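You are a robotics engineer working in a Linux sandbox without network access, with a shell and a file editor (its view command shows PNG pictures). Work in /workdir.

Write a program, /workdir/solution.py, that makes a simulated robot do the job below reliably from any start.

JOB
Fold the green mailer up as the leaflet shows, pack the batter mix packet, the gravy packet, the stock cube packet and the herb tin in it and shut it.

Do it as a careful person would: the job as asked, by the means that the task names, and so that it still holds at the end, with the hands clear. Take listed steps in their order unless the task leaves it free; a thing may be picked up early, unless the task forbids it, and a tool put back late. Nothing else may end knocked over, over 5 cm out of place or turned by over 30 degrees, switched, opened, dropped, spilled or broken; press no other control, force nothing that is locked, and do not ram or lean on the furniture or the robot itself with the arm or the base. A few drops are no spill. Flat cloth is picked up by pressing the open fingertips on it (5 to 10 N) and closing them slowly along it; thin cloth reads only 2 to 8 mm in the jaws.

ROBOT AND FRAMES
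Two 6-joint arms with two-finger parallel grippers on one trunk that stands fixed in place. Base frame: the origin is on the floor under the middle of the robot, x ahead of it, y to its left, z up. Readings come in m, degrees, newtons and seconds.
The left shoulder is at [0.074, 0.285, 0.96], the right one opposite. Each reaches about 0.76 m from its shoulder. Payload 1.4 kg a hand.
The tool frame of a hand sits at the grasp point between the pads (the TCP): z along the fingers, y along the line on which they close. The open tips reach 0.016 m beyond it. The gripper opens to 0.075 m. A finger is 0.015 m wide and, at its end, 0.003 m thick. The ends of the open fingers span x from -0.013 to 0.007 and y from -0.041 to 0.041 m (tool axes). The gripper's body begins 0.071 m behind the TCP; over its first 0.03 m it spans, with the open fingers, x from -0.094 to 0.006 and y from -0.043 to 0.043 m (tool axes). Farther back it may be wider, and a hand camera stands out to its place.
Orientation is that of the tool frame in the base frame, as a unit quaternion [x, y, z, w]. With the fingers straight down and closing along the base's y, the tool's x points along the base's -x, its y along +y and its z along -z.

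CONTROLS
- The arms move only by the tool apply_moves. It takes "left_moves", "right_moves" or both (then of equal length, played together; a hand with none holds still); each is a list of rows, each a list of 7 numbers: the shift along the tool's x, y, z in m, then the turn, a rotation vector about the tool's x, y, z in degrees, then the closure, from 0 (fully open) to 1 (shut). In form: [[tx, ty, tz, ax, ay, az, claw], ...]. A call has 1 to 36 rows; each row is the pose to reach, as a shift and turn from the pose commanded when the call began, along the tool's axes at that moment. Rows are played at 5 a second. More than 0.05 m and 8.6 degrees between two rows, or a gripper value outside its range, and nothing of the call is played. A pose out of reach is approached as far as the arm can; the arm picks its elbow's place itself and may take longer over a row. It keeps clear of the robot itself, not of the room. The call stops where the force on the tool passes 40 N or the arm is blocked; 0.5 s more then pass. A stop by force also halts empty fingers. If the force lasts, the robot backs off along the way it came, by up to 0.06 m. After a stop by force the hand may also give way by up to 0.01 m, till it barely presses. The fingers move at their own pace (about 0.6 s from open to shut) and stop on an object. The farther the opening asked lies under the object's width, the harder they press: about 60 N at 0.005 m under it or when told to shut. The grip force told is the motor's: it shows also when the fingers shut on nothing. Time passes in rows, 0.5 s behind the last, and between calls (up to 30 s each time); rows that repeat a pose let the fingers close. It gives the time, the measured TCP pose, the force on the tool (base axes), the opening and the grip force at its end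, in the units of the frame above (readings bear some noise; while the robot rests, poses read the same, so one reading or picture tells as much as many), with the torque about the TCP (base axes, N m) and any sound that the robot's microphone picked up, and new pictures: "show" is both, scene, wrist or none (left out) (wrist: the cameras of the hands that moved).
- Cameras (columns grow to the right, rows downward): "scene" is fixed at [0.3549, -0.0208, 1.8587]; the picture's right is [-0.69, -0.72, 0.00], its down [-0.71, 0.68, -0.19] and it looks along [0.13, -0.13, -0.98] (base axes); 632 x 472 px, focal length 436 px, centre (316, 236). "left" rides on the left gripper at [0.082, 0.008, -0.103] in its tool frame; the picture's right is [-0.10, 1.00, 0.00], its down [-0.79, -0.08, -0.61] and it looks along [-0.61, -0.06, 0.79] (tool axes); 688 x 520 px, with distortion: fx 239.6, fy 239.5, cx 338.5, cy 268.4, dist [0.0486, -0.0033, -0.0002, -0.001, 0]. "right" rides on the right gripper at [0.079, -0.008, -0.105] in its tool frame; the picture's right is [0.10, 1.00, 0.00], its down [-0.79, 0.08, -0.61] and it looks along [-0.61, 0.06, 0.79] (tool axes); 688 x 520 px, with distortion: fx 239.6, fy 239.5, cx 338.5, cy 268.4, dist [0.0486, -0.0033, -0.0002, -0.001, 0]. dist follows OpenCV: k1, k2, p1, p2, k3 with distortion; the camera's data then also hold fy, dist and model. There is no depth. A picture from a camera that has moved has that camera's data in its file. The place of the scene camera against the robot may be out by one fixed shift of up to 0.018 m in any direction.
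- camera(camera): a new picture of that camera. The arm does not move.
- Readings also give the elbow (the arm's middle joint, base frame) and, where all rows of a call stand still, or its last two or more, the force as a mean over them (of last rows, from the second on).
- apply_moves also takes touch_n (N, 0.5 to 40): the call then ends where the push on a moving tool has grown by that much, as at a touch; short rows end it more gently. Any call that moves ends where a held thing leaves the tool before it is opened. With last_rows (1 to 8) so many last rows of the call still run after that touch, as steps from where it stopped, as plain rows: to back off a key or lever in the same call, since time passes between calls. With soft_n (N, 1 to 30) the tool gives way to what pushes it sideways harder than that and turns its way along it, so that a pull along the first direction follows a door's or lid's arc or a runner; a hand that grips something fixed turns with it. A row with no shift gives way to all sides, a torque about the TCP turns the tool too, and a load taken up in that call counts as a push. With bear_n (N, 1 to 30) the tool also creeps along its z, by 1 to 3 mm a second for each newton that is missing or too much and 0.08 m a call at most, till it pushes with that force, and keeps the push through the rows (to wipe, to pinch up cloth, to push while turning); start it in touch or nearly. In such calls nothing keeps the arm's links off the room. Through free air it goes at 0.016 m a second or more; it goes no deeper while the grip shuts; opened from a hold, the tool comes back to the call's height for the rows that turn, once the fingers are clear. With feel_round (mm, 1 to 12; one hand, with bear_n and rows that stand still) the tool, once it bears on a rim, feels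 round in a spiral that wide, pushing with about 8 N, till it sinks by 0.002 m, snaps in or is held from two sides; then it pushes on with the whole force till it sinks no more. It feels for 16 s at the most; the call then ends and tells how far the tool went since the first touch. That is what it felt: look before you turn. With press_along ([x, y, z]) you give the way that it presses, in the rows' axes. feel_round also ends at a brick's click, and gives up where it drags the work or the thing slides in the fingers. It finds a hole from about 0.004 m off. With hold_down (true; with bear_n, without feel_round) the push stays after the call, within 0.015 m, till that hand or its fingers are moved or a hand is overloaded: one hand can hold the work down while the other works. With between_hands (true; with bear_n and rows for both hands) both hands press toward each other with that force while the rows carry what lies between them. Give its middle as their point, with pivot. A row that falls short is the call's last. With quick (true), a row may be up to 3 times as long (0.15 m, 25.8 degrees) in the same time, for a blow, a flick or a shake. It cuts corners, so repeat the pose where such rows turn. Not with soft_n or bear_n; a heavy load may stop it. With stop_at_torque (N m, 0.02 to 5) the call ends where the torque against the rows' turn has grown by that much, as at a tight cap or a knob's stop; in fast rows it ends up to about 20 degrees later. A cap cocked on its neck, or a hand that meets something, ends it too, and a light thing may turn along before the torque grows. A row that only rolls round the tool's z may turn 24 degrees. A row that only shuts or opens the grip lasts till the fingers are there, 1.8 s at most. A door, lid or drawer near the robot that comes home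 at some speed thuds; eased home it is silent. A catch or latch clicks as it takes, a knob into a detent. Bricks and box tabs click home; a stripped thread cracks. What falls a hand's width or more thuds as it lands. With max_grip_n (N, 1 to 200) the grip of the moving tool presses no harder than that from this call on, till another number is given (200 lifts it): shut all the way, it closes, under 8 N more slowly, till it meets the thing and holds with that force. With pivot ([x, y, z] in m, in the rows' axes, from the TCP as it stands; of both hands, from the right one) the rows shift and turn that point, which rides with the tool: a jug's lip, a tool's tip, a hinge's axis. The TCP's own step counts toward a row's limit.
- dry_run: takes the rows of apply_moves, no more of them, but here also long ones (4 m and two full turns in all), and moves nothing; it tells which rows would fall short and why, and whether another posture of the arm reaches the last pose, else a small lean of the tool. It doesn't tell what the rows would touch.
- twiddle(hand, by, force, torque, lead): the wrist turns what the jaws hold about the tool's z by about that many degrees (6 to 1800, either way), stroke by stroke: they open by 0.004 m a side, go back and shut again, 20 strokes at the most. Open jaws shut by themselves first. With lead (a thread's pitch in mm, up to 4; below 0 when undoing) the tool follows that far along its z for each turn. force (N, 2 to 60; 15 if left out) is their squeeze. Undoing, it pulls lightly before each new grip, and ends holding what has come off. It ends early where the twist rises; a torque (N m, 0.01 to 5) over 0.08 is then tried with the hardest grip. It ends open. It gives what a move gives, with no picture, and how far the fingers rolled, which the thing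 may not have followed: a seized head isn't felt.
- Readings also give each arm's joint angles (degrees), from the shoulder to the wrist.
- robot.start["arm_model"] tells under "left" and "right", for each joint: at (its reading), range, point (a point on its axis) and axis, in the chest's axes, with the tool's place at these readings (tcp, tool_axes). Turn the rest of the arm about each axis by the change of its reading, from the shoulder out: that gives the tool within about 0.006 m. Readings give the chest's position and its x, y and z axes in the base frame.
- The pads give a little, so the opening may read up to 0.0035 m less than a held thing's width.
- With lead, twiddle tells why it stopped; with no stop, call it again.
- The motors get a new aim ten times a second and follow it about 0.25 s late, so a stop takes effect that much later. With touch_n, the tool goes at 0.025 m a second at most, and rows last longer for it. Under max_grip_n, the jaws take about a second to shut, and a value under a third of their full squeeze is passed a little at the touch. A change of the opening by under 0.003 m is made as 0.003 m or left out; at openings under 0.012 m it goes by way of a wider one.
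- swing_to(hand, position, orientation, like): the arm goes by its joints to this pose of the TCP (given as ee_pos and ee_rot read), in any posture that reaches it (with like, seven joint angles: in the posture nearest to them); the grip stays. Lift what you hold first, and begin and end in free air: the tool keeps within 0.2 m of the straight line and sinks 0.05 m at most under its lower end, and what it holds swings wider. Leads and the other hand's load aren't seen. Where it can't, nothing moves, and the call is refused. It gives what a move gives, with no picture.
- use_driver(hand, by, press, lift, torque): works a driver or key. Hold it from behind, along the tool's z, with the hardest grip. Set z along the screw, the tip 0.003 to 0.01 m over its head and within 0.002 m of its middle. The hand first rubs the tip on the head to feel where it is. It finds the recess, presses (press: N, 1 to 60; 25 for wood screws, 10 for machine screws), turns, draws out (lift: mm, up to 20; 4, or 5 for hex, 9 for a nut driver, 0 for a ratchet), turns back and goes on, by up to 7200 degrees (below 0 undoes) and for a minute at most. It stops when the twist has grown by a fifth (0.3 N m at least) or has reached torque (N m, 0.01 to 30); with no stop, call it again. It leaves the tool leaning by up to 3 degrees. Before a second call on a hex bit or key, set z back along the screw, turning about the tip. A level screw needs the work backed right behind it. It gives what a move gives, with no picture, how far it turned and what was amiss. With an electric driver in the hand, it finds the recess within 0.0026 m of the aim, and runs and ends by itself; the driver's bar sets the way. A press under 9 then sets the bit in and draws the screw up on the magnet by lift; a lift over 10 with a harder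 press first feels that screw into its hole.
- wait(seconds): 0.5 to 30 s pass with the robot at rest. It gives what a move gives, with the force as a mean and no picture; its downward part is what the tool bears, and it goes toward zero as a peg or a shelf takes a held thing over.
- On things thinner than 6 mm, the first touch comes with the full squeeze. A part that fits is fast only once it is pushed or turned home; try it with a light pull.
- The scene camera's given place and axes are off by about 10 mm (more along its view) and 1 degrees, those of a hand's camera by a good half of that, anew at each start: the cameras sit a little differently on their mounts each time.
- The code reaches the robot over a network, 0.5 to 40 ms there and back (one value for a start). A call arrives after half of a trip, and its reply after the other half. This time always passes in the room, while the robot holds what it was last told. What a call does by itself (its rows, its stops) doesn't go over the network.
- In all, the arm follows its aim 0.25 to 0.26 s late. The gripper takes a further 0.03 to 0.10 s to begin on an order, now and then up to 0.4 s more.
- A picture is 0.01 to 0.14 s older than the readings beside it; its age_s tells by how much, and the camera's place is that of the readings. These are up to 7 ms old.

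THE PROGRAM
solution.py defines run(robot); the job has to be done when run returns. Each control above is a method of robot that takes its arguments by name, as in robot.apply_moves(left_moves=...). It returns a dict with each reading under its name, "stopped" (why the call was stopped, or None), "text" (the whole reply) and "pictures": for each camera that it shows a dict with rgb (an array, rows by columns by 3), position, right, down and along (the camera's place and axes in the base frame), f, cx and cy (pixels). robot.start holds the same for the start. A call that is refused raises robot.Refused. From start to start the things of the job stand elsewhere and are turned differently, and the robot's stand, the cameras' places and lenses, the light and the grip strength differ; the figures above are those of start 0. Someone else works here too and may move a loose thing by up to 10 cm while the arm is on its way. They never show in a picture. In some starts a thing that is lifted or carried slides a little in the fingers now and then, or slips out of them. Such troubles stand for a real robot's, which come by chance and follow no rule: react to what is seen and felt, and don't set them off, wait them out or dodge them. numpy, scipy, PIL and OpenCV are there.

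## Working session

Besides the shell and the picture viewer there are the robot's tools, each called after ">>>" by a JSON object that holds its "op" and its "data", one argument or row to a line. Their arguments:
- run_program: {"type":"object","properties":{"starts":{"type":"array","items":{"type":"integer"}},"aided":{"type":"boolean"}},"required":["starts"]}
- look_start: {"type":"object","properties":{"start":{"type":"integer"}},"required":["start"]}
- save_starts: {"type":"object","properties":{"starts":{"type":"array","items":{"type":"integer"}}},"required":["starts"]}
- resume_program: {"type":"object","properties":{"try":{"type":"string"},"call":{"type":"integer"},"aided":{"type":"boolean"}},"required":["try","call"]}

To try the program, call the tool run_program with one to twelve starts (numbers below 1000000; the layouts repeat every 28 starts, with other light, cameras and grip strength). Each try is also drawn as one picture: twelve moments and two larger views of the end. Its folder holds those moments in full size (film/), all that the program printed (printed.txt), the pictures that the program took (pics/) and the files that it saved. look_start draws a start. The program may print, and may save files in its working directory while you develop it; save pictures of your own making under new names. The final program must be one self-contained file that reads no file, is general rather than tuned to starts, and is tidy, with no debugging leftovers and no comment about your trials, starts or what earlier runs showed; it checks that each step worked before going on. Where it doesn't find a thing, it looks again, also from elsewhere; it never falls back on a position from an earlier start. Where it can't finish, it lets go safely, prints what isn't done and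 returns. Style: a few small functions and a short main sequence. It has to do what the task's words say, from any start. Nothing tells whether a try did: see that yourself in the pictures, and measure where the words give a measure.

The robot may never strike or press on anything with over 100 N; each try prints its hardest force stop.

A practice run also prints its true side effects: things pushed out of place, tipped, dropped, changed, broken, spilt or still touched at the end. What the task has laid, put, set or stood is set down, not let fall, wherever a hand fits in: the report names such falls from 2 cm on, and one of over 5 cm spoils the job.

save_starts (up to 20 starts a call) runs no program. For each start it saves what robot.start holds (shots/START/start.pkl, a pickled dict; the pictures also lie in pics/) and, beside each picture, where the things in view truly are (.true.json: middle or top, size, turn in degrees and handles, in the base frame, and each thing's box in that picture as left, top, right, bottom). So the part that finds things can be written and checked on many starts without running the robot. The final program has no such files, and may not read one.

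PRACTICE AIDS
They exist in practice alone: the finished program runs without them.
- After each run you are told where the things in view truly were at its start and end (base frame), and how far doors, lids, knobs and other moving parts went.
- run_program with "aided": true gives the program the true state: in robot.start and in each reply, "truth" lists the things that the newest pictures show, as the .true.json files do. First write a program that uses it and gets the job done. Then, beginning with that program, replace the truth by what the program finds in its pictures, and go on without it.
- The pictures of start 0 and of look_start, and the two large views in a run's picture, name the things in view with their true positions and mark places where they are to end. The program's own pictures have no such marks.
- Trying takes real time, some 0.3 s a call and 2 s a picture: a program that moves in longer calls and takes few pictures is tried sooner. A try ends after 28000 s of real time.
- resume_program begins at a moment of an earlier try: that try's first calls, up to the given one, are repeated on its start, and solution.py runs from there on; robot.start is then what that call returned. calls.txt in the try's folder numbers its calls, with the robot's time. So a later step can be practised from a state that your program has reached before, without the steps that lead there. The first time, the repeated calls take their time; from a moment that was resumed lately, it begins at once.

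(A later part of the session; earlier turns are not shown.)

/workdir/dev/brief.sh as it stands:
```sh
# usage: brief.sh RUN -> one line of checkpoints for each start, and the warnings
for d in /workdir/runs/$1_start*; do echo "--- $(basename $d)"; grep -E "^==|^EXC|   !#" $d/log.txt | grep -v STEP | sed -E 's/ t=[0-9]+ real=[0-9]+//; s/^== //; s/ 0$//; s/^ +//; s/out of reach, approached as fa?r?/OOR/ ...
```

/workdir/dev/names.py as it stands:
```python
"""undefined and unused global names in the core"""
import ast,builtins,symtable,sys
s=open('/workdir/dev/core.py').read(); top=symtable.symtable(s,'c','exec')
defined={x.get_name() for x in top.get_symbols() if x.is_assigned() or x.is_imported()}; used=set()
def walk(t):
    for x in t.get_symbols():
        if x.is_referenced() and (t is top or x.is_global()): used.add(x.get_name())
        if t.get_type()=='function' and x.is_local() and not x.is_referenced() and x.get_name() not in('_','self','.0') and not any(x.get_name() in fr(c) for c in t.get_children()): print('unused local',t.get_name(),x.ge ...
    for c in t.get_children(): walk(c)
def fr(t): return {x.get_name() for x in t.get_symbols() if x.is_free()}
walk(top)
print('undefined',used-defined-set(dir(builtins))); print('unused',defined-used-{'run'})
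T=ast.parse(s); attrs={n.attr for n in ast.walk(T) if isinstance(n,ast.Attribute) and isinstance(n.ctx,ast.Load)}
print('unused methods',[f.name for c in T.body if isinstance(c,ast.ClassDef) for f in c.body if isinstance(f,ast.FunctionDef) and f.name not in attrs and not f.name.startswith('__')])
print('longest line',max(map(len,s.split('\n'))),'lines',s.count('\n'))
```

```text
truly, at the start (base frame, m): green mailer middle [0.414, 0.092, 0.741], turned -101.0 degrees; batter mix packet middle [0.533, -0.244, 0.755], turned -33.0 degrees; green mailer inside top [0.418, 0.091, 0.743], turned -101.0 degrees; gravy packet middle [0.489, -0.304, 0.754], turned -38.0 degrees; stock cube packet middle [0.445, -0.363, 0.753], turned -34.0 degrees; herb tin middle [0.401, -0.423, 0.754], turned -39.0 degrees; green mailer right front ear middle [0.291, -0.021, 0.741], turned to -0.0 degrees (shut 90.0, open 0.0); green mailer front wall middle [0.317, 0.112, 0.741], turned to 0.0 degrees (shut 90.0, open 0.0); green mailer right outer wall middle [0.386, -0.046, 0.741], turned to 0.0 degrees (shut 90.0, open 0.0); green mailer right wall top middle [0.378, -0.081, 0.741], turned to 0.0 degrees (shut 90.0, open 0.0); small steel tray middle [0.469, -0.331, 0.746], turned -36.0 degrees; green mailer right inner wall middle [0.371, -0.116, 0.741], turned to 0.0 degrees (shut 90.0, open 0.0); green mailer right back ear middle [0.483, -0.06, 0.741], turned to 0.0 degrees (shut 90.0, open 0.0); green mailer left front ear middle [0.345, 0.243, 0.741], turned to -0.0 degrees (shut 90.0, open 0.0); green mailer back wall middle [0.511, 0.072, 0.741], turned to -0.0 degrees (shut 90.0, open 0.0); green mailer left outer wall middle [0.442, 0.23, 0.741], turned to 0.0 degrees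 (shut 90.0, open 0.0)
truly, at the end (base frame, m): green mailer middle [0.373, 0.184, 0.742], turned -87.0 degrees; batter mix packet middle [0.533, -0.244, 0.755], turned -33.0 degrees; green mailer inside top [0.377, 0.185, 0.743], turned -87.0 degrees; gravy packet middle [0.489, -0.304, 0.754], turned -38.0 degrees; stock cube packet middle [0.445, -0.363, 0.753], turned -34.0 degrees; herb tin middle [0.401, -0.423, 0.754], turned -39.0 degrees; green mailer right inner wall middle [0.385, -0.027, 0.742], turned to 0.0 degrees (shut 90.0, open 0.0); green mailer right wall top middle [0.383, 0.008, 0.742], turned to 0.0 degrees (shut 90.0, open 0.0); green mailer left wall top middle [0.363, 0.361, 0.742], turned to 0.0 degrees (shut 90.0, open 0.0); green mailer left inner wall middle [0.361, 0.396, 0.742], turned to 0.0 degrees (shut 90.0, open 0.0); green mailer right outer wall middle [0.381, 0.044, 0.742], turned to -0.0 degrees (shut 90.0, open 0.0); green mailer left outer wall middle [0.365, 0.325, 0.742], turned to 0.0 degrees (shut 90.0, open 0.0); green mailer right front ear middle [0.283, 0.044, 0.742], turned to 0.0 degrees (shut 90.0, open 0.0); green mailer left front ear middle [0.268, 0.314, 0.742], turned to 0.0 degrees (shut 90.0, open 0.0); green mailer left back ear middle [0.463, 0.324, 0.742], turned to 0.0 degrees (shut 90.0, open 0.0); green mailer right back ear middle [0.478, 0.055, 0.742], turned to 0.0 degrees (shut 90.0, open 0.0)
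truly, parts that move: green mailer right front ear turns from 90 (shut) to 0 (open) degrees: -0 at the start, -0 to -0 on the way, 0 at the end; green mailer front wall turns from 90 (shut) to 0 (open) degrees: 0 at the start, 0 to 0 on the way, 0 at the end; green mailer right outer wall turns from 90 (shut) to 0 (open) degrees: 0 at the start, 0 to 0 on the way, -0 at the end; green mailer right wall top turns from 90 (shut) to 0 (open) degrees: 0 at the start, 0 to 0 on the way, 0 at the end; green mailer right inner wall turns from 90 (shut) to 0 (open) degrees: 0 at the start, 0 to 0 on the way, 0 at the end; green mailer right back ear turns from 90 (shut) to 0 (open) degrees: 0 at the start, 0 to 0 on the way, 0 at the end; green mailer left front ear turns from 90 (shut) to 0 (open) degrees: -0 at the start, -0 to -0 on the way, 0 at the end; green mailer back wall turns from 90 (shut) to 0 (open) degrees: -0 at the start, -0 to -0 on the way, -0 at the end
== #44 raise_front 0 t=60 real=93

start 106: the program ran to its end; ended at 89 s after 70 calls; force stops 0; side effects: none; picture: runs/133_start106/film.png
truly, at the start (base frame, m): green mailer middle [0.424, 0.2, 0.741], turned -27.0 degrees; batter mix packet middle [0.523, -0.161, 0.755], turned 16.0 degrees; green mailer inside top [0.426, 0.203, 0.743], turned -27.0 degrees; gravy packet middle [0.54, -0.233, 0.754], turned 11.0 degrees; stock cube packet middle [0.557, -0.305, 0.753], turned 15.0 degrees; herb tin middle [0.574, -0.377, 0.754], turned 10.0 degrees; green mailer left front ear middle [0.259, 0.173, 0.741], turned to -0.0 degrees (shut 90.0, open 0.0); green mailer front wall middle [0.379, 0.111, 0.741], turned to 0.0 degrees (shut 90.0, open 0.0); green mailer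 left outer wall middle [0.298, 0.263, 0.741], turned to -0.0 degrees (shut 90.0, open 0.0); green mailer left wall top middle [0.266, 0.279, 0.741], turned to -0.0 degrees (shut 90.0, open 0.0); green mailer right front ear middle [0.5, 0.052, 0.741], turned to -0.0 degrees (shut 90.0, open 0.0); green mailer left inner wall middle [0.234, 0.295, 0.741], turned to -0.0 degrees (shut 90.0, open 0.0); pot stand frame middle [0.555, -0.665, 0.749], turned -90.0 degrees; green mailer right outer wall middle [0.55, 0.136, 0.741], turned to 0.0 degrees (shut 90.0, open 0.0); green mailer left back ear middle [0.347, 0.348, 0.741], turned to 0.0 degrees (shut 90.0, open 0.0); green mailer back wall middle [0.469, 0.288, 0.741], turned to -0.0 degrees (shut 90.0, open 0.0)
truly, at the end (base frame, m): green mailer middle [0.375, 0.182, 0.742], turned -86.0 degrees; batter mix packet middle [0.523, -0.161, 0.755], turned 16.0 degrees; green mailer inside top [0.379, 0.182, 0.743], turned -86.0 degrees; gravy packet middle [0.54, -0.233, 0.754], turned 11.0 degrees; stock cube packet middle [0.557, -0.305, 0.753], turned 15.0 degrees; herb tin middle [0.574, -0.377, 0.754], turned 10.0 degrees; green mailer right inner wall middle [0.388, -0.03, 0.742], turned to 0.0 degrees (shut 90.0, open 0.0); green mailer right wall top middle [0.385, 0.005, 0.742], turned to 0.0 degrees (shut 90.0, open 0.0); green mailer right outer wall middle [0.383, 0.041, 0.742], turned to -0.0 degrees (shut 90.0, open 0.0); green mailer left wall top middle [0.364, 0.358, 0.742], turned to 0.0 degrees (shut 90.0, open 0.0); green mailer right front ear middle [0.285, 0.041, 0.742], turned to -0.0 degrees (shut 90.0, open 0.0); green mailer left inner wall middle [0.361, 0.394, 0.742], turned to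 0.0 degrees (shut 90.0, open 0.0); green mailer left outer wall middle [0.366, 0.323, 0.742], turned to 0.1 degrees (shut 90.0, open 0.0); green mailer left front ear middle [0.269, 0.311, 0.742], turned to 0.0 degrees (shut 90.0, open 0.0); green mailer left back ear middle [0.464, 0.323, 0.742], turned to 0.0 degrees (shut 90.0, open 0.0); green mailer right back ear middle [0.48, 0.053, 0.742], turned to 0.0 degrees (shut 90.0, open 0.0)
truly, parts that move: green mailer left front ear turns from 90 (shut) to 0 (open) degrees: -0 at the start, -0 to -0 on the way, 0 at the end; green mailer front wall turns from 90 (shut) to 0 (open) degrees: 0 at the start, 0 to 0 on the way, 0 at the end; green mailer left outer wall turns from 90 (shut) to 0 (open) degrees: -0 at the start, -0 to 0.1 on the way, 0.1 at the end; green mailer left wall top turns from 90 (shut) to 0 (open) degrees: -0 at the start, -0 to -0 on the way, 0 at the end; green mailer right front ear turns from 90 (shut) to 0 (open) degrees: -0 at the start, -0 to -0 on the way, -0 at the end; green mailer left inner wall turns from 90 (shut) to 0 (open) degrees: -0 at the start, -0 to -0 on the way, 0 at the end; green mailer right outer wall turns from 90 (shut) to 0 (open) degrees: 0 at the start, 0 to 0 on the way, -0 at the end; green mailer left back ear turns from 90 (shut) to 0 (open) degrees: 0 at the start, 0 to 0 on the way, 0 at the end
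== #70 raise_front 0 t=89 real=145

start 107: the program ran to its end; ended at 92 s after 71 calls; force stops 0; side effects: none; picture: runs/133_start107/film.png
truly, at the start (base frame, m): green mailer middle [0.483, 0.165, 0.741], turned -150.0 degrees; batter mix packet middle [0.577, -0.483, 0.755], turned -173.0 degrees; green mailer inside top [0.485, 0.162, 0.743], turned -150.0 degrees; gravy packet middle [0.572, -0.409, 0.754], turned -179.0 degrees; stock cube packet middle [0.568, -0.335, 0.753], turned -174.0 degrees; herb tin middle [0.563, -0.261, 0.754], turned -180.0 degrees; green mailer right inner wall middle [0.299, 0.06, 0.741], turned to 0.0 degrees (shut 90.0, open 0.0); green mailer right wall top middle [0.329, 0.077, 0.741], turned to 0.0 degrees (shut 90.0, open 0.0); green mailer right outer wall middle [0.36, 0.095, 0.741], turned to 0.0 degrees (shut 90.0, open 0.0); green mailer right front ear middle [0.317, 0.183, 0.741], turned to -0.0 degrees (shut 90.0, open 0.0); green mailer right back ear middle [0.414, 0.014, 0.741], turned to 0.0 degrees (shut 90.0, open 0.0); green mailer right lid wing middle [0.476, -0.067, 0.741], turned to 0.0 degrees (shut 90.0, open 0.0); green mailer front wall middle [0.433, 0.251, 0.741], turned to 0.0 degrees (shut 90.0, open 0.0); green mailer back wall middle [0.532, 0.079, 0.741], turned to -0.0 degrees (shut 90.0, open 0.0); green mailer lid middle [0.58, -0.005, 0.741], turned to 0.0 degrees (shut 90.0, open 0.0); green mailer left outer wall middle [0.605, 0.236, 0.741], turned to 0.0 degrees (shut 90.0, open 0.0)
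truly, at the end (base frame, m): green mailer middle [0.389, 0.175, 0.742], turned -89.0 degrees; batter mix packet middle [0.577, -0.483, 0.755], turned -173.0 degrees; green mailer inside top [0.393, 0.175, 0.743], turned -89.0 degrees; gravy packet middle [0.572, -0.409, 0.754], turned -179.0 degrees; stock cube packet middle [0.568, -0.335, 0.753], turned -174.0 degrees; herb tin middle [0.563, -0.261, 0.754], turned -180.0 degrees; green mailer right inner wall middle [0.394, -0.037, 0.742], turned to 0.1 degrees (shut 90.0, open 0.0); green mailer right wall top middle [0.393, -0.001, 0.742], turned to 0.2 degrees (shut 90.0, open 0.0); green mailer left wall top middle [0.384, 0.352, 0.742], turned to 0.1 degrees (shut 90.0, open 0.0); green mailer left inner wall middle [0.383, 0.387, 0.742], turned to 0.0 degrees (shut 90.0, open 0.0); green mailer right outer wall middle [0.392, 0.034, 0.742], turned to 0.0 degrees (shut 90.0, open 0.0); green mailer left outer wall middle [0.385, 0.316, 0.742], turned to 0.2 degrees (shut 90.0, open 0.0); green mailer right front ear middle [0.294, 0.038, 0.742], turned to 0.5 degrees (shut 90.0, open 0.0); green mailer left front ear middle [0.287, 0.308, 0.742], turned to 0.0 degrees (shut 90.0, open 0.0); green mailer left back ear middle [0.483, 0.313, 0.742], turned to 0.0 degrees (shut 90.0, open 0.0); green mailer right back ear middle [0.49, 0.043, 0.742], turned to 0.0 degrees (shut 90.0, open 0.0)
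truly, parts that move: green mailer right inner wall turns from 90 (shut) to 0 (open) degrees: 0 at the start, 0 to 0.1 on the way, 0.1 at the end; green mailer right wall top turns from 90 (shut) to 0 (open) degrees: 0 at the start, 0 to 0.2 on the way, 0.2 at the end; green mailer right outer wall turns from 90 (shut) to 0 (open) degrees: 0 at the start, -0.5 to 0.1 on the way, 0 at the end; green mailer right front ear turns from 90 (shut) to 0 (open) degrees: -0 at the start, -0 to 0.5 on the way, 0.5 at the end; green mailer right back ear turns from 90 (shut) to 0 (open) degrees: 0 at the start, -0.5 to 0.2 on the way, 0 at the end; green mailer right lid wing turns from 90 (shut) to 0 (open) degrees: 0 at the start, 0 to 0.1 on the way, 0.1 at the end; green mailer front wall turns from 90 (shut) to 0 (open) degrees: 0 at the start, 0 to 0 on the way, 0 at the end; green mailer back wall turns from 90 (shut) to 0 (open) degrees: -0 at the start, -0 to -0 on the way, -0 at the end
== #71 raise_front 0 t=92 real=141

start 108: the program ran to its end; ended at 58 s after 41 calls; force stops 0; side effects: none; picture: runs/133_start108/film.png
truly, at the start (base frame, m): green mailer middle [0.408, 0.207, 0.741], turned -109.0 degrees; batter mix packet middle [0.427, -0.161, 0.755], turned 16.0 degrees; green mailer inside top [0.411, 0.205, 0.743], turned -109.0 degrees; gravy packet middle [0.443, -0.233, 0.754], turned 11.0 degrees; stock cube packet middle [0.46, -0.305, 0.753], turned 15.0 degrees; herb tin middle [0.477, -0.377, 0.754], turned 10.0 degrees; green mailer right outer wall middle [0.362, 0.073, 0.741], turned to 0.0 degrees (shut 90.0, open 0.0); green mailer right wall top middle [0.351, 0.039, 0.741], turned to 0.0 degrees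 (shut 90.0, open 0.0); green mailer right front ear middle [0.272, 0.111, 0.741], turned to -0.0 degrees (shut 90.0, open 0.0); green mailer right inner wall middle [0.339, 0.006, 0.741], turned to 0.0 degrees (shut 90.0, open 0.0); green mailer right back ear middle [0.457, 0.048, 0.741], turned to 0.0 degrees (shut 90.0, open 0.0); green mailer front wall middle [0.314, 0.239, 0.741], turned to 0.0 degrees (shut 90.0, open 0.0); green mailer back wall middle [0.501, 0.175, 0.741], turned to -0.0 degrees (shut 90.0, open 0.0); pot stand frame middle [0.505, -0.665, 0.749], turned -90.0 degrees; green mailer right lid wing middle [0.556, 0.028, 0.741], turned to 0.0 degrees (shut 90.0, open 0.0); green mailer lid middle [0.594, 0.143, 0.741], turned to 0.0 degrees (shut 90.0, open 0.0)
truly, at the end (base frame, m): green mailer middle [0.392, 0.179, 0.742], turned -88.0 degrees; green mailer inside top [0.396, 0.18, 0.743], turned -88.0 degrees; gravy packet middle [0.443, -0.233, 0.754], turned 11.0 degrees; stock cube packet middle [0.46, -0.305, 0.753], turned 15.0 degrees; herb tin middle [0.477, -0.377, 0.754], turned 10.0 degrees; green mailer right inner wall middle [0.401, -0.032, 0.742], turned to 0.0 degrees (shut 90.0, open 0.0); green mailer right wall top middle [0.399, 0.003, 0.742], turned to 0.0 degrees (shut 90.0, open 0.0); green mailer left wall top middle [0.385, 0.356, 0.742], turned to 0.1 degrees (shut 90.0, open 0.0); green mailer right outer wall middle [0.398, 0.039, 0.742], turned to 0.0 degrees (shut 90.0, open 0.0); green mailer left inner wall middle [0.383, 0.391, 0.742], turned to 0.0 degrees (shut 90.0, open 0.0); green mailer left outer wall middle [0.386, 0.32, 0.742], turned to 0.1 degrees (shut 90.0, open 0.0); green mailer right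 front ear middle [0.3, 0.041, 0.742], turned to 0.0 degrees (shut 90.0, open 0.0); green mailer left front ear middle [0.289, 0.31, 0.742], turned to 0.0 degrees (shut 90.0, open 0.0); green mailer left back ear middle [0.484, 0.318, 0.742], turned to 0.1 degrees (shut 90.0, open 0.0); green mailer right back ear middle [0.495, 0.049, 0.742], turned to 0.0 degrees (shut 90.0, open 0.0); green mailer front wall middle [0.293, 0.175, 0.742], turned to 0.0 degrees (shut 90.0, open 0.0)
truly, parts that move: green mailer right outer wall turns from 90 (shut) to 0 (open) degrees: 0 at the start, 0 to 0.1 on the way, 0 at the end; green mailer right wall top turns from 90 (shut) to 0 (open) degrees: 0 at the start, 0 to 0 on the way, 0 at the end; green mailer right front ear turns from 90 (shut) to 0 (open) degrees: -0 at the start, -0 to 0.1 on the way, 0 at the end; green mailer right inner wall turns from 90 (shut) to 0 (open) degrees: 0 at the start, 0 to 0 on the way, 0 at the end; green mailer right back ear turns from 90 (shut) to 0 (open) degrees: 0 at the start, 0 to 0 on the way, 0 at the end; green mailer front wall turns from 90 (shut) to 0 (open) degrees: 0 at the start, 0 to 0 on the way, 0 at the end; green mailer back wall turns from 90 (shut) to 0 (open) degrees: -0 at the start, -0 to -0 on the way, -0 at the end; green mailer right lid wing turns from 90 (shut) to 0 (open) degrees: 0 at the start, 0 to 0 on the way, 0 at the end
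== #41 raise_front 0 t=58 real=83
```

```bash
cd /workdir; bash dev/brief.sh 133 | paste - - | cut -c1-250
```

```text
--- 133_start100	#18 slide_blank|#48 slide_blank 1|#68 raise_front|
--- 133_start104	#18 slide_blank|#41 raise_front|
--- 133_start105	#18 slide_blank|#44 raise_front|
--- 133_start106	#18 slide_blank|#49 slide_blank 1|#70 raise_front|
--- 133_start107	#18 slide_blank|#51 slide_blank 1|#71 raise_front|
--- 133_start108	#18 slide_blank|#41 raise_front|
--- 133_start60	#18 slide_blank|#50 raise_front|
--- 133_start76	#18 slide_blank|#39 raise_front|
--- 133_start79	#18 slide_blank|#51 slide_blank 1|#71 raise_front|
--- 133_start90	#18 slide_blank|#42 raise_front|
--- 133_start91	#18 slide_blank|#50 slide_blank 1|#71 raise_front|
--- 133_start95	#18 slide_blank|#43 raise_front|
```

```bash
cd /workdir; cp -r src src_133; python3 dev/names.py | tail -4; cat src/a_base.py src/b_model.py
```

```text
undefined set()
unused {'bound', 'name'}
unused methods []
longest line 132 lines 1954
"""Fold the green mailer, pack the three packets and the herb tin in it, and shut it.

A model of the mailer's panels is fitted to the pictures. The fit tells where the mailer
lies, how far each crease is folded, and how far the arms are off their readings. Each
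step is planned from that fit, checked with new pictures, and repeated if it fell short.

Lengths are in mm, angles in degrees and forces in N. In the mailer's frame the origin
lies on the table under the middle of its floor, x points to its right wall and y to its lid.
"""
import re
from collections import Counter, namedtuple
from contextlib import suppress

import cv2
import numpy as np
from scipy.ndimage import map_coordinates
from scipy.optimize import least_squares
from scipy.spatial.distance import cdist
from scipy.spatial.transform import Rotation

TABLE = 740.0
SIDE = {'left': -1, 'right': 1}
OTHER = {'left': 'right', 'right': 'left'}


class Unfinished(Exception):
    """A step that can't be done."""


class Stopped(Exception):
    """A hand met something that it didn't expect."""


# ---------------------------------------------------------------- geometry

def vec(*values):
    return np.array(values, float)


def unit(v):
    return v / (np.linalg.norm(v, axis=-1, keepdims=True) + 1e-12)


def cos(angle):
    return np.cos(np.radians(angle))


def sin(angle):
    return np.sin(np.radians(angle))


def atan(y, x):
    return np.degrees(np.arctan2(y, x))


def heading(angle):
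    return vec(cos(angle), sin(angle), 0)


def turn(rotation_vector):
    return cv2.Rodrigues(np.radians(np.array(rotation_vector, float)))[0]


def turn_between(a, b):
    """The rotation vector, in a's axes, that takes orientation a to b."""
    return np.degrees(cv2.Rodrigues(a.T @ b)[0].ravel())


def rx(angle):
    return turn([angle, 0, 0])


def rz(angle):
    return turn([0, 0, angle])


def blend(a, b, share):
    return a @ turn(share * turn_between(a, b))


def box_distance(points, low, high):
    return np.linalg.norm(points - np.clip(points, low, high), axis=-1)


UP, LEVEL = vec(0, 0, 1), vec(1, 1, 0)
FINGERS_DOWN = np.diag([-1.0, 1, -1])


def lean(roll, toward=0, tilt=0):
    """Fingers down, their sloping side facing `roll`, their tips swung `toward` a heading."""
    return turn(np.cross(heading(toward), UP) * tilt) @ rz(roll) @ FINGERS_DOWN


# ---------------------------------------------------------------- the arms' build

JOINT_LOW = vec(-148, -88, 2, -88, 2, -118)
JOINT_HIGH = vec(173, 118, 175, 88, 178, 118)
JOINT_ZERO = vec(0, 0, 90, 90, 90, 0)
JOINT_POINTS = vec((60, 0, 919.1), (80, 0, 960), (80, 0, 1224), (325, 0, 1284), (325, 0, 1210), (325, 0, 1174.7))
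JOINT_STIFFNESS = vec(80, 80, 80, 10, 10, 10) * 1000 * np.pi / 180    # N mm a degree
FINGERTIP = vec(-3, 0, 16)
FULL_GAP = 75.0
TRUNK = vec((-70, -430, 830), (170, 430, 890))

Posture = namedtuple('Posture', 'tcp rot points axes')


def posture(hand, joints):
    """The tool's pose and the joints' axes in the base frame."""
    s = -SIDE[hand]
    shoulder = vec(0, 300 * s, 0)
    rest_axes = vec((0, 0, -s), (0, 1, 0), (0, 1, 0), (0, 1, 0), (s, 0, 0), (0, 0, s))
    rot, shift, points, axes = np.eye(3), shoulder, [], []
    for point, axis, angle in zip(JOINT_POINTS, rest_axes, joints - JOINT_ZERO):
        points.append(rot @ point + shift)
        axes.append(rot @ axis)
        rot = rot @ turn(axis * angle)
        shift = points[-1] - rot @ point
    return Posture(rot @ vec(281, 0, 1043.7) + shift, rot @ FINGERS_DOWN, np.array(points), np.array(axes))


def joints_for(hand, tcp, rot):
    """The joint angles of a tool pose, with a stretched elbow if it is out of reach."""
    s = -SIDE[hand]
    wrist = tcp + rot @ vec(-44, 0, -166.3) - vec(60, 300 * s, 960)
    azimuth = atan(wrist[1], wrist[0])
    m = rz(-azimuth) @ rot @ FINGERS_DOWN
    pitch, swing, roll = atan(m[0, 2], m[2, 2]), atan(-m[1, 2], np.hypot(m[1, 0], m[1, 1])), atan(m[1, 0], m[1, 1])
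    out, up = np.hypot(*wrist[:2]) - 20 + 74 * sin(pitch), wrist[2] + 74 * cos(pitch)
    upper, fore = 264, np.hypot(245, 60)
    elbow = np.degrees(np.arccos(np.clip((out ** 2 + up ** 2 - upper ** 2 - fore ** 2) / (2 * upper * fore), -1, 1)))
    lift = atan(out, up) - atan(fore * sin(elbow), upper + fore * cos(elbow))
    bend = elbow + atan(60, 245)
    return vec(-s * azimuth, lift, bend, pitch - lift - bend + 180, 90 + s * swing, s * roll)


def joint_room(joints):
    """How far the nearest joint is from its limit; a stretched elbow counts as one."""
    return min((joints - JOINT_LOW).min(), (JOINT_HIGH - joints).min(), joints[2] - 25)


def nearest_joints(hand, place, rot, point, errors):
    """Joint readings that bring a point of the tool to a place, giving up some lean if need be."""
    true = joints_for(hand, place - rot @ point, rot)
    error = errors(true - errors(true))
    if joint_room(true - error) >= 3:
        return true - error

    def miss(joints):
        pose = posture(hand, joints + error)
        return np.r_[pose.tcp + pose.rot @ point - place, 0.3 * turn_between(pose.rot, rot)]

    low, high = JOINT_LOW + vec(3, 3, 26, 3, 3, 3), JOINT_HIGH - 3
    return least_squares(miss, np.clip(true - error, low + 1, high - 1), bounds=(low, high), max_nfev=30).x


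def weight_torques(hand, joints):
    """What the arm's own weight loads each joint with, in N m."""
    pose = posture(hand, joints)
    p = pose.points
    links = ((1.2, (p[1] + p[2]) / 2), (1.0, (p[2] + p[3]) / 2), (0.45, p[4]), (0.4, p[5]),
             (0.6, pose.tcp + pose.rot @ vec(-40, 0, -110)))
    levers = np.cross(pose.axes, UP)
    torques = np.zeros(6)
    for carried_by, (mass, middle) in enumerate(links, 2):
        torques[:carried_by] += mass * 9.81e-3 * np.sum((middle - p) * levers, axis=1)[:carried_by]
    return torques


def arm_balls(hand, joints, gap):
    """Middles and radii of balls that fill the arm. The last three are its camera and bracket."""
    pose = posture(hand, joints)
    p = pose.points
    limbs = [*np.linspace(p[1], p[2], 6), *np.linspace(p[2], p[3], 6)[1:], p[4] + 30 * -SIDE[hand] * pose.axes[4]]
    tool = [(-44, 0, z, 38) for z in (-165, -135)]
    tool += [(x, y, -90, 26) for x in (-72, -44, -16) for y in (-28, 28)]
    for s in (-1, 1):
        tool += [(x, s * (gap / 2 + y), z, r) for x, y, z, r in
                 ((-3, 1, 11, 6), (-6, 1, 0, 9), (-11, 1, -14, 13), (-10, 4, -34, 16), (-28, 4, -36, 16),
                  (-12, 8, -58, 18), (-44, 8, -60, 18))]
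    tool = np.array(tool + [(25, 0, -112, 16), (52, 0, -118, 16), (86, 0, -112, 28)])
    middles = np.r_[limbs, pose.tcp + tool[:, :3] @ pose.rot.T]
    return middles, np.r_[np.full(len(limbs), 46), tool[:, 3]]


# ---------------------------------------------------------------- the mailer's build

CARD = 3.0
Panel = namedtuple('Panel', 'parent hinge outward outline')


def make_panels():
    """The flat blank, with each panel after the one that it hangs on."""
    def whole(half):
        return half + [(-x, y) for x, y in half[::-1]]

    ear = [(105, 69), (162, 69), (166, 73), (166, 113.5), (141, 126), (105, 128.5)]
    wing = [(96.5, 133), (112, 139), (125, 149), (140, 167), (152.3, 188), (152.3, 234), (96.5, 254)]
    panels = {
        'floor': Panel(None, (0, 0), 0, whole([(108, -66.5), (108, 66.5)])),
        'front': Panel('floor', (0, -66.5), -90,
                       whole([(0, -120.5), (7.4, -123.6), (10.5, -131), (105, -131), (105, -66.5)])),
        'back': Panel('floor', (0, 66.5), 90, whole([(105, 66.5), (105, 131)])),
        'lid': Panel('back', (0, 131), 90, whole([(96.5, 131), (96.5, 260.7)])),
        'tuck': Panel('lid', (0, 260.7), 90, whole([(92, 260.7), (92, 299), (89, 309), (82, 316), (72, 319)])),
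    }
    for hand, s in SIDE.items():
        for name, parent, hinge, outline in (
                ('front ear', 'front', 105, [(x, -y) for x, y in ear[::-1]]),
                ('back ear', 'back', 105, ear),
                ('wing', 'lid', 96.5, wing),
                ('outer', 'floor', 108, [(108, -67.3), (173.3, -67.3), (173.3, 67.3), (108, 67.3)]),
                ('top', hand + ' outer', 173.3, [(173.3, -63), (180, -63), (180, 63), (173.3, 63)]),
                ('inner', hand + ' top', 180, [(180, -63), (243, -60), (243, 60), (180, 63)])):
            panels[f'{hand} {name}'] = Panel(parent, (s * hinge, 0), 90 - 90 * s,
                                             [(s * x, y) for x, y in outline[::s]])
    return panels


PANELS = make_panels()
CREASES = list(PANELS)[1:]
PANEL_BOXES = np.array([[(*bound(panel.outline, axis=0), 0) for panel in PANELS.values()] for bound in (np.min, np.max)])
MAP_ORIGIN, MAP_SCALE = vec(260, 140), 2


def side_folded(hand, outer, top, inner):
    return {hand + ' outer': outer, hand + ' top': top, hand + ' inner': inner}


def hangs_on(name, crease):
    return name is not None and (name == crease or hangs_on(PANELS[name].parent, crease))


def make_panel_map():
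    """The flat blank as a picture of panel numbers, with -1 where there is no card."""
    picture = np.full((470 * MAP_SCALE, 520 * MAP_SCALE), -1, np.int16)
    for number, panel in enumerate(PANELS.values()):
        cv2.fillPoly(picture, [np.int32(np.round((panel.outline + MAP_ORIGIN) * MAP_SCALE))], number)
    return picture


PANEL_MAP = make_panel_map()
MOVED_BY = np.array([[hangs_on(name, crease) for crease in CREASES] for name in PANELS])


def panel_at(flat):
    """The numbers of the panels at points of the flat blank."""
    cell = np.clip((flat[..., :2] + MAP_ORIGIN) * MAP_SCALE + 0.5, 0, vec(*PANEL_MAP.shape[::-1]) - 1).astype(int)
    return PANEL_MAP[cell[..., 1], cell[..., 0]]


Rim = namedtuple('Rim', 'panel flat outward cut')


def make_rim(spacing=6):
    """Points along the panels' outlines; `cut` marks those on an open cut edge."""
    rows = []
    for number, panel in enumerate(PANELS.values()):
        corners = np.c_[panel.outline, np.zeros(len(panel.outline))]
        for a, b in zip(corners, np.roll(corners, -1, axis=0)):
            count = int(np.linalg.norm(b - a) / spacing)
            rows += [(number, a + (b - a) * (k + 0.5) / count, np.cross(unit(b - a), UP)) for k in range(count)]
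    panel, flat, outward = map(np.array, zip(*rows))
    tab = (abs(flat[:, 0]) > 242) & (abs(abs(flat[:, 1]) - 35) < 14)
    return Rim(*(part[~tab] for part in (panel, flat, outward, panel_at(flat + outward) < 0)))


RIM = make_rim()


class Shape:
    """The mailer with its creases at given angles: for each panel, flat points map to rot @ point + shift."""

    def __init__(self, angles, origin=vec(0, 0, 0), yaw=0.0):
        placed = {'floor': (rz(yaw), origin + UP * CARD / 2)}
        self.hinges = []
        for name in CREASES:
            panel = PANELS[name]
            rot, shift = placed[panel.parent]
            hinge, axis = vec(*panel.hinge, 0), heading(panel.outward - 90)
            folded = rot @ turn(axis * angles.get(name, 0))
            placed[name] = (folded, shift + (rot - folded) @ hinge)
            self.hinges.append((rot @ hinge + shift, rot @ axis))
        self.placed = placed
        self.rots, self.shifts = map(np.array, zip(*placed.values()))

    def point(self, name, x, y, inward=0.0):
        """A point of the flat blank, `inward` off the middle of the card toward its inner face."""
        rot, shift = self.placed[name]
        return rot @ vec(x, y, inward) + shift

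    def inward(self, name):
        return self.placed[name][0][:, 2]

    def outlines(self):
        return [np.array([self.point(name, *corner) for corner in panel.outline]) for name, panel in PANELS.items()]

    def distance(self, points):
        flat = (points - self.shifts[:, None]) @ self.rots
        return box_distance(flat, *PANEL_BOXES[:, :, None]).min(axis=0)

    def first_hit(self, eye, targets):
        """Where the rays from the eye meet card, as a share of the way to their targets."""
        start = np.einsum('pij,pi->pj', self.rots, eye - self.shifts)[:, None]
        rays = (targets - eye) @ self.rots
        share = -start[..., 2] / (rays[..., 2] + 1e-9)
        on_card = panel_at(start + share[..., None] * rays) == np.arange(len(PANELS))[:, None]
        return np.where(on_card & (share > 0), share, np.inf).min(axis=0)
```

```bash
cd /workdir; cat src/f_pack.py
```

```text
# ---------------------------------------------------------------- finding the things to pack

Item = namedtuple('Item', 'name size pinkness warmth slot')
ITEMS = (
    Item('gravy packet', (75, 42, 21), (0.1, 0.42), (-0.12, 9), (42, 33)),
    Item('stock cube packet', (70, 34, 19), (0.33, 9), (0.1, 9), (-44, 35)),
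    Item('batter mix packet', (85, 48, 22), (-9, -0.12), (0.14, 9), (-37, -22)),
    Item('herb tin', (58, 40, 20), (0, 9), (-9, -0.31), (50, -24)),
)
CELL = 1.5
Top = namedtuple('Top', 'place rot size score', defaults=[np.eye(3), None, 0])


def likeness(view, lens, item, plane, reach, strictness=0):
    """A map of a plane: 1 where the picture has the item's colour, and -1 where it hasn't."""
    cells = np.dstack(np.meshgrid(*(np.arange(-half, half + 0.1, CELL) for half in reach)))
    pixels = np.float32(view.pixels(lens, plane.place + cells @ plane.rot.T[:2]))
    unlettered = cv2.morphologyEx(cv2.remap(view.rgb, pixels, None, cv2.INTER_LINEAR), cv2.MORPH_OPEN,
                                  cv2.getStructuringElement(cv2.MORPH_ELLIPSE, (7, 7)))
    red, green, blue = cv2.split(np.log(unlettered + np.float32(15 + 0.23 * np.percentile(unlettered, 85))))
    margins = [np.minimum(tint - low, high - tint) for tint, (low, high) in
               ((red - 2 * green + blue, item.pinkness), (red - blue, item.warmth))]
    return np.clip((np.minimum(*margins) - strictness) / 0.04, -1, 1)


def stencil(size, yaw, eye):
    """Plus on an item's top and minus round it, leaving out where the eye sees its sides and their mirror image."""
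    top = vec((1, 1), (-1, 1), (-1, -1), (1, -1)) * size[:2] / 2 @ rz(-yaw)[:2, :2]
    mirrored = top + np.clip((eye[:2] - top) * 2 * size[2] / (eye[2] + 2 * size[2]), -45, 45)
    on_top, outline = np.zeros((2, 141, 141), np.float32)
    for picture, corners in ((on_top, top), (outline, np.r_[top, mirrored])):
        cv2.fillConvexPoly(picture, cv2.convexHull(np.int32((corners / CELL + 70) * 16)), 1, shift=4)
    ring = cv2.dilate(outline, np.ones((11, 11))) - outline
    return (on_top / on_top.sum() - ring / ring.sum()) / 2


def fit_top(view, lens, item, top, reach):
    """Move and turn an item's top, within reach, to where it suits the picture best."""
    for reach, yaws in ((reach, range(-90, 90, 10)), ((24, 24), range(-20, 21))):
        maps, fits = [likeness(view, lens, item, top, vec(*reach) + 70 * CELL, level) for level in (0, 0.03, 0.06)], []
        for yaw in yaws:
            weights = stencil(top.size, yaw, (lens.eye - top.place) @ top.rot)
            for evidence in maps:
                _, score, _, cell = cv2.minMaxLoc(cv2.matchTemplate(evidence, weights, cv2.TM_CCORR))
                fits.append((score, yaw, cell))
        score, yaw, cell = max(fits)
        top = Top(top.place + top.rot[:, :2] @ (vec(*cell) * CELL - reach), top.rot @ rz(yaw), top.size, score)
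    return top


def find(rig, view, item, near, reach):
    """The top of an item that lies flat or stands on its long edge, if the picture shows it near a place."""
    length, width, height = item.size
    lying, standing = (fit_top(view, rig.lens(view), item, Top(vec(*near.place[:2], size[2] + 3), near.rot, size), reach)
                       for size in (item.size, (length, height, width)))
    if lying.score < 0.7 < standing.score and standing.score > lying.score + 0.17:
        return standing
    return lying if lying.score > 0.55 else None


LOOKOUTS = (((400, -130, 170), (60, 20, 15)), ((420, -280, 190), (0, 0, 0)), ((520, -200, 190), (20, 10, 35)),
            ((330, 0, 190), (50, 50, 15)), ((330, -420, 190), (-30, -30, 0)))


def search(rig, item, first=0):
    """Look for an item all over the table, from one place after another, asking less and less of how plainly it shows."""
    best, enough = Top(None), 0.86
    for place, leaning in LOOKOUTS[first:] + LOOKOUTS[:first]:
        rig.right.travel(rig.local(Aim(vec(*place), lean(*leaning), FULL_GAP)))
        for camera in ('right', 'scene'):
            top = find(rig, rig.view(camera), item, rig.local(Top(vec(500, -60, 0))), (300, 480))
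            if top and top.score > best.score:
                best = top
            if best.score > enough:
                return best
            enough -= 0.04
    raise Unfinished(f"the {item.name} isn't to be seen")


# ---------------------------------------------------------------- packing

EASY_REACH, SLOT_REACH = 535, 592


def astride_item(arm, place, rolls, crosswise, gap):
    """The jaws at a place, as near upright as the arm's reach and the room allow; None if it is out of reach."""
    def cost(option):
        tilt, cross, aim = option
        by_mailer = (arm.crowding([aim]) - arm.crowding([aim], False)) * (gap > 0)
        return abs(tilt - 12) + 3 * abs(cross) + (by_mailer + arm.crowding([shifted(aim, 60 * UP)], False)) / 10

    def in_reach(option):
        return all(joint_room(arm.plain_joints(shifted(option[2], height * UP))) > 4 for height in (0, 60))

    options = [(tilt, cross, Aim(place, turn(heading(roll) * cross) @ lean(roll, roll, tilt), gap))
               for roll in rolls for cross in crosswise for tilt in range(-12, 37, 4)]
    return min(filter(in_reach, options), key=cost, default=[None])[-1]


def hooking(arm, top):
    """The shut fingers laid over an item's far edge."""
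    yaw, (_, bearing) = atan(top.rot[1, 0], top.rot[0, 0]), arm.from_shoulder(top.place)
    quarters = round((bearing - yaw) / 90)
    away = np.clip(yaw + 90 * quarters, bearing - 15, bearing + 15)
    return Aim(top.place + heading(away) * (top.size[quarters % 2] / 2 + 11) - 5 * UP, lean(away + 85, away, 55), 0)


def taking(arm, top):
    """The open jaws astride an item or, if it is too far off for that, the shut ones behind it."""
    yaw = atan(top.rot[1, 0], top.rot[0, 0])
    place = vec(*top.place[:2], max(top.size[2] - 26, 4))
    return astride_item(arm, place, (yaw, yaw + 180), (-14, -8, -4, 0, 4, 8), max(top.size[1], 34) + 17) or hooking(arm, top)


def close_in(rig, item, top):
    """Go over an item till the hand's camera shows it right below. Gives its top and the aim that takes it."""
    for slack in (10, 13, 18, 24, 24):
        aim = taking(rig.right, top)
        rig.right.travel(shifted(aim, 25 * UP - (60 if is_inside(top) else 40) * aim.rot[:, 2]))
        last, top = top, find(rig, rig.view('right'), item, top, (150, 150))
        if not top:
            break
        if np.linalg.norm(top.place - last.place) < slack and abs(turn_between(last.rot, top.rot)[2]) < 0.8 * slack:
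            return top, Aim(aim.place + top.place - last.place, top.rot @ last.rot.T @ aim.rot, aim.gap)
    raise Stopped(f"the {item.name} isn't where it was seen")


def lower(arm, aim):
    """Go down along the fingers till they touch, or what they hold does. Gives their height."""
    arm.move(shifted(aim, 10 * UP - 28 * aim.rot[:, 2]), step=15, track=2, hold=3)
    arm.move(aim, Aim(force=-UP), step=6, track=2, most=1)
    return arm.felt_place()[2]


def draw_nearer(arm, aim):
    way = min(arm.from_shoulder(aim.place)[0] - EASY_REACH, 90) * unit(aim.rot[:, 2] * [-1, -1, 0])
    lower(arm, aim)
    arm.move(Aim(force=-2.5 * UP), Aim(aim.place + way), step=8, track=3, most=2)
    arm.withdraw()


def pick_up(arm, item, top, aim):
    """Take an item by its sides. If the jaws stay too wide, they hold the tray's rim too, and go again above that."""
    height = lower(arm, aim)
    arm.move(Aim(vec(*aim.place[:2], height + 2), force=NO_FORCE), keep=True)
    arm.grip(0, 12)
    if arm.opening() > top.size[1] + 2:
        arm.grip(aim.gap, rows=3)
        arm.move(Aim(vec(*aim.place[:2], min(height + 11, top.size[2] - 2))), track=2, hold=3)
        arm.grip(0)
    if not item.size[2] - 5 < arm.opening() < item.size[1] + 3:
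        raise Stopped(f'the jaws missed the {item.name}')
    arm.rig.set_in[item] = False
    arm.move(shifted(arm.aim(), -95 * aim.rot[:, 2] if is_inside(top) else 55 * UP), step=15)


def set_down(arm, aim):
    """Lower what the jaws hold, and let go if it rests on something low. Tells whether it was set down."""
    if lower(arm, aim) > 48 or not arm.is_carrying():
        return False
    arm.withdraw(arm.opening() + 10, -100 * aim.rot[:, 2])
    return True


def carry_in(rig, item):
    """Carry an item to its slot and set it down, the hand leaning away from the lid."""
    arm, slot = rig.right, vec(*item.slot, CARD + 1)
    if arm.from_shoulder(slot)[0] > SLOT_REACH:
        bring_to(rig, vec(rig.spot[0], 110, TABLE))
    aim = astride_item(arm, slot, [180], [-14 * (slot[1] > 0)], 0) or Aim(slot, lean(180, 150, 30), 0)
    for goal in (Aim(vec(min(arm.aim().place[0], 190), -10, 110), aim.rot, 0), shifted(aim, 10 * UP - 100 * aim.rot[:, 2])):
        arm.travel(goal)
        if not arm.is_carrying():
            return False
    rig.glance('right')
    return set_down(arm, aim)


def packing_spot(rig, aim):
    """The place nearest the right arm at which the mailer leaves that arm room for an aim."""
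    middles, radii = map(np.concatenate, zip(*(arm_balls('right', rig.right.plain_joints(shifted(aim, rise * UP)), aim.gap)
                                               for rise in (0, 60))))
    return max((vec(rig.spot[0], y, TABLE) for y in range(65, 250, 20)),
               key=lambda spot: min(45, *Shape(rig.tracker.angles(), spot, SQUARE_ON).distance(middles) - radii))


def look_inside(rig):
    rig.right.travel(Aim(vec(10, -10, 115), lean(180, 175, 14), FULL_GAP))
    return rig.glance('right')


def is_inside(top):
    return all(abs(top.place[:2]) < (100, 66))


def reach_for(rig, item, effort):
    """Find an item, bring it and the mailer within reach, and go over it."""
    top = item in rig.set_in and find(rig, look_inside(rig), item, Top(UP), (75, 51))
    if top and is_inside(top):
        return close_in(rig, item, top)
    for _ in range(4):
        top = search(rig, item, effort)
        spot = packing_spot(rig, taking(rig.right, top))
        if not lies_at(rig, spot) or not rig.set_in:
            bring_to(rig, spot)
            look_inside(rig)
            top = search(rig, item, effort)
        top, aim = close_in(rig, item, top)
        if aim.gap:
            return top, aim
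        draw_nearer(rig.right, aim)
    raise Stopped(f'the {item.name} is out of reach')


def pack_item(rig, item, effort):
    """Take an item to its slot. If it can't be set down there, put it back."""
    arm, (top, aim) = rig.right, reach_for(rig, item, effort)
    source = Aim(rig.to_base(aim.place) - TABLE * UP, rig.axes() @ aim.rot, 0)
    pick_up(arm, item, top, aim)
    try:
        rig.set_in[item] = carry_in(rig, item)
    finally:
        if arm.is_carrying():
            arm.move(Aim(vec(*arm.aim().place[:2], 115), force=NO_FORCE))
            arm.travel(shifted(rig.local(source), 110 * UP))
            set_down(arm, rig.local(source))
    if not rig.set_in[item]:
        raise Stopped(f"the {item.name} didn't get to its place")


def is_packed(rig, item):
    """Whether an item was set down in the mailer, and lies clear of where the wings and the tuck flap come down."""
    if not rig.set_in.get(item):
        return False
    view = look_inside(rig)
    top = find(rig, view, item, Top(UP), (75, 51))
    if top:
        half = abs(top.rot) @ top.size / 2
        return abs(top.place[0]) + half[0] < 91 and -58 < top.place[1] - half[1] < 50
    inside = likeness(view, rig.lens(view), item, Top(24 * UP), (96, 63))
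    return np.sum(inside > 0) * CELL ** 2 > 0.35 * item.size[0] * item.size[1]


def pack(rig):
    """Pack first what is easy to reach, and at the end see that none has been pushed aside."""
    def remoteness(item):
        aim = taking(rig.right, search(rig, item))
        return 0 if aim.gap else rig.right.from_shoulder(aim.place)[0]

    for item in [*sorted(ITEMS, key=remoteness), *ITEMS]:
        until(rig, lambda: is_packed(rig, item), pack_item, item)
    rig.right.stand_back()
    rig.spot = BEST_SPOT
```

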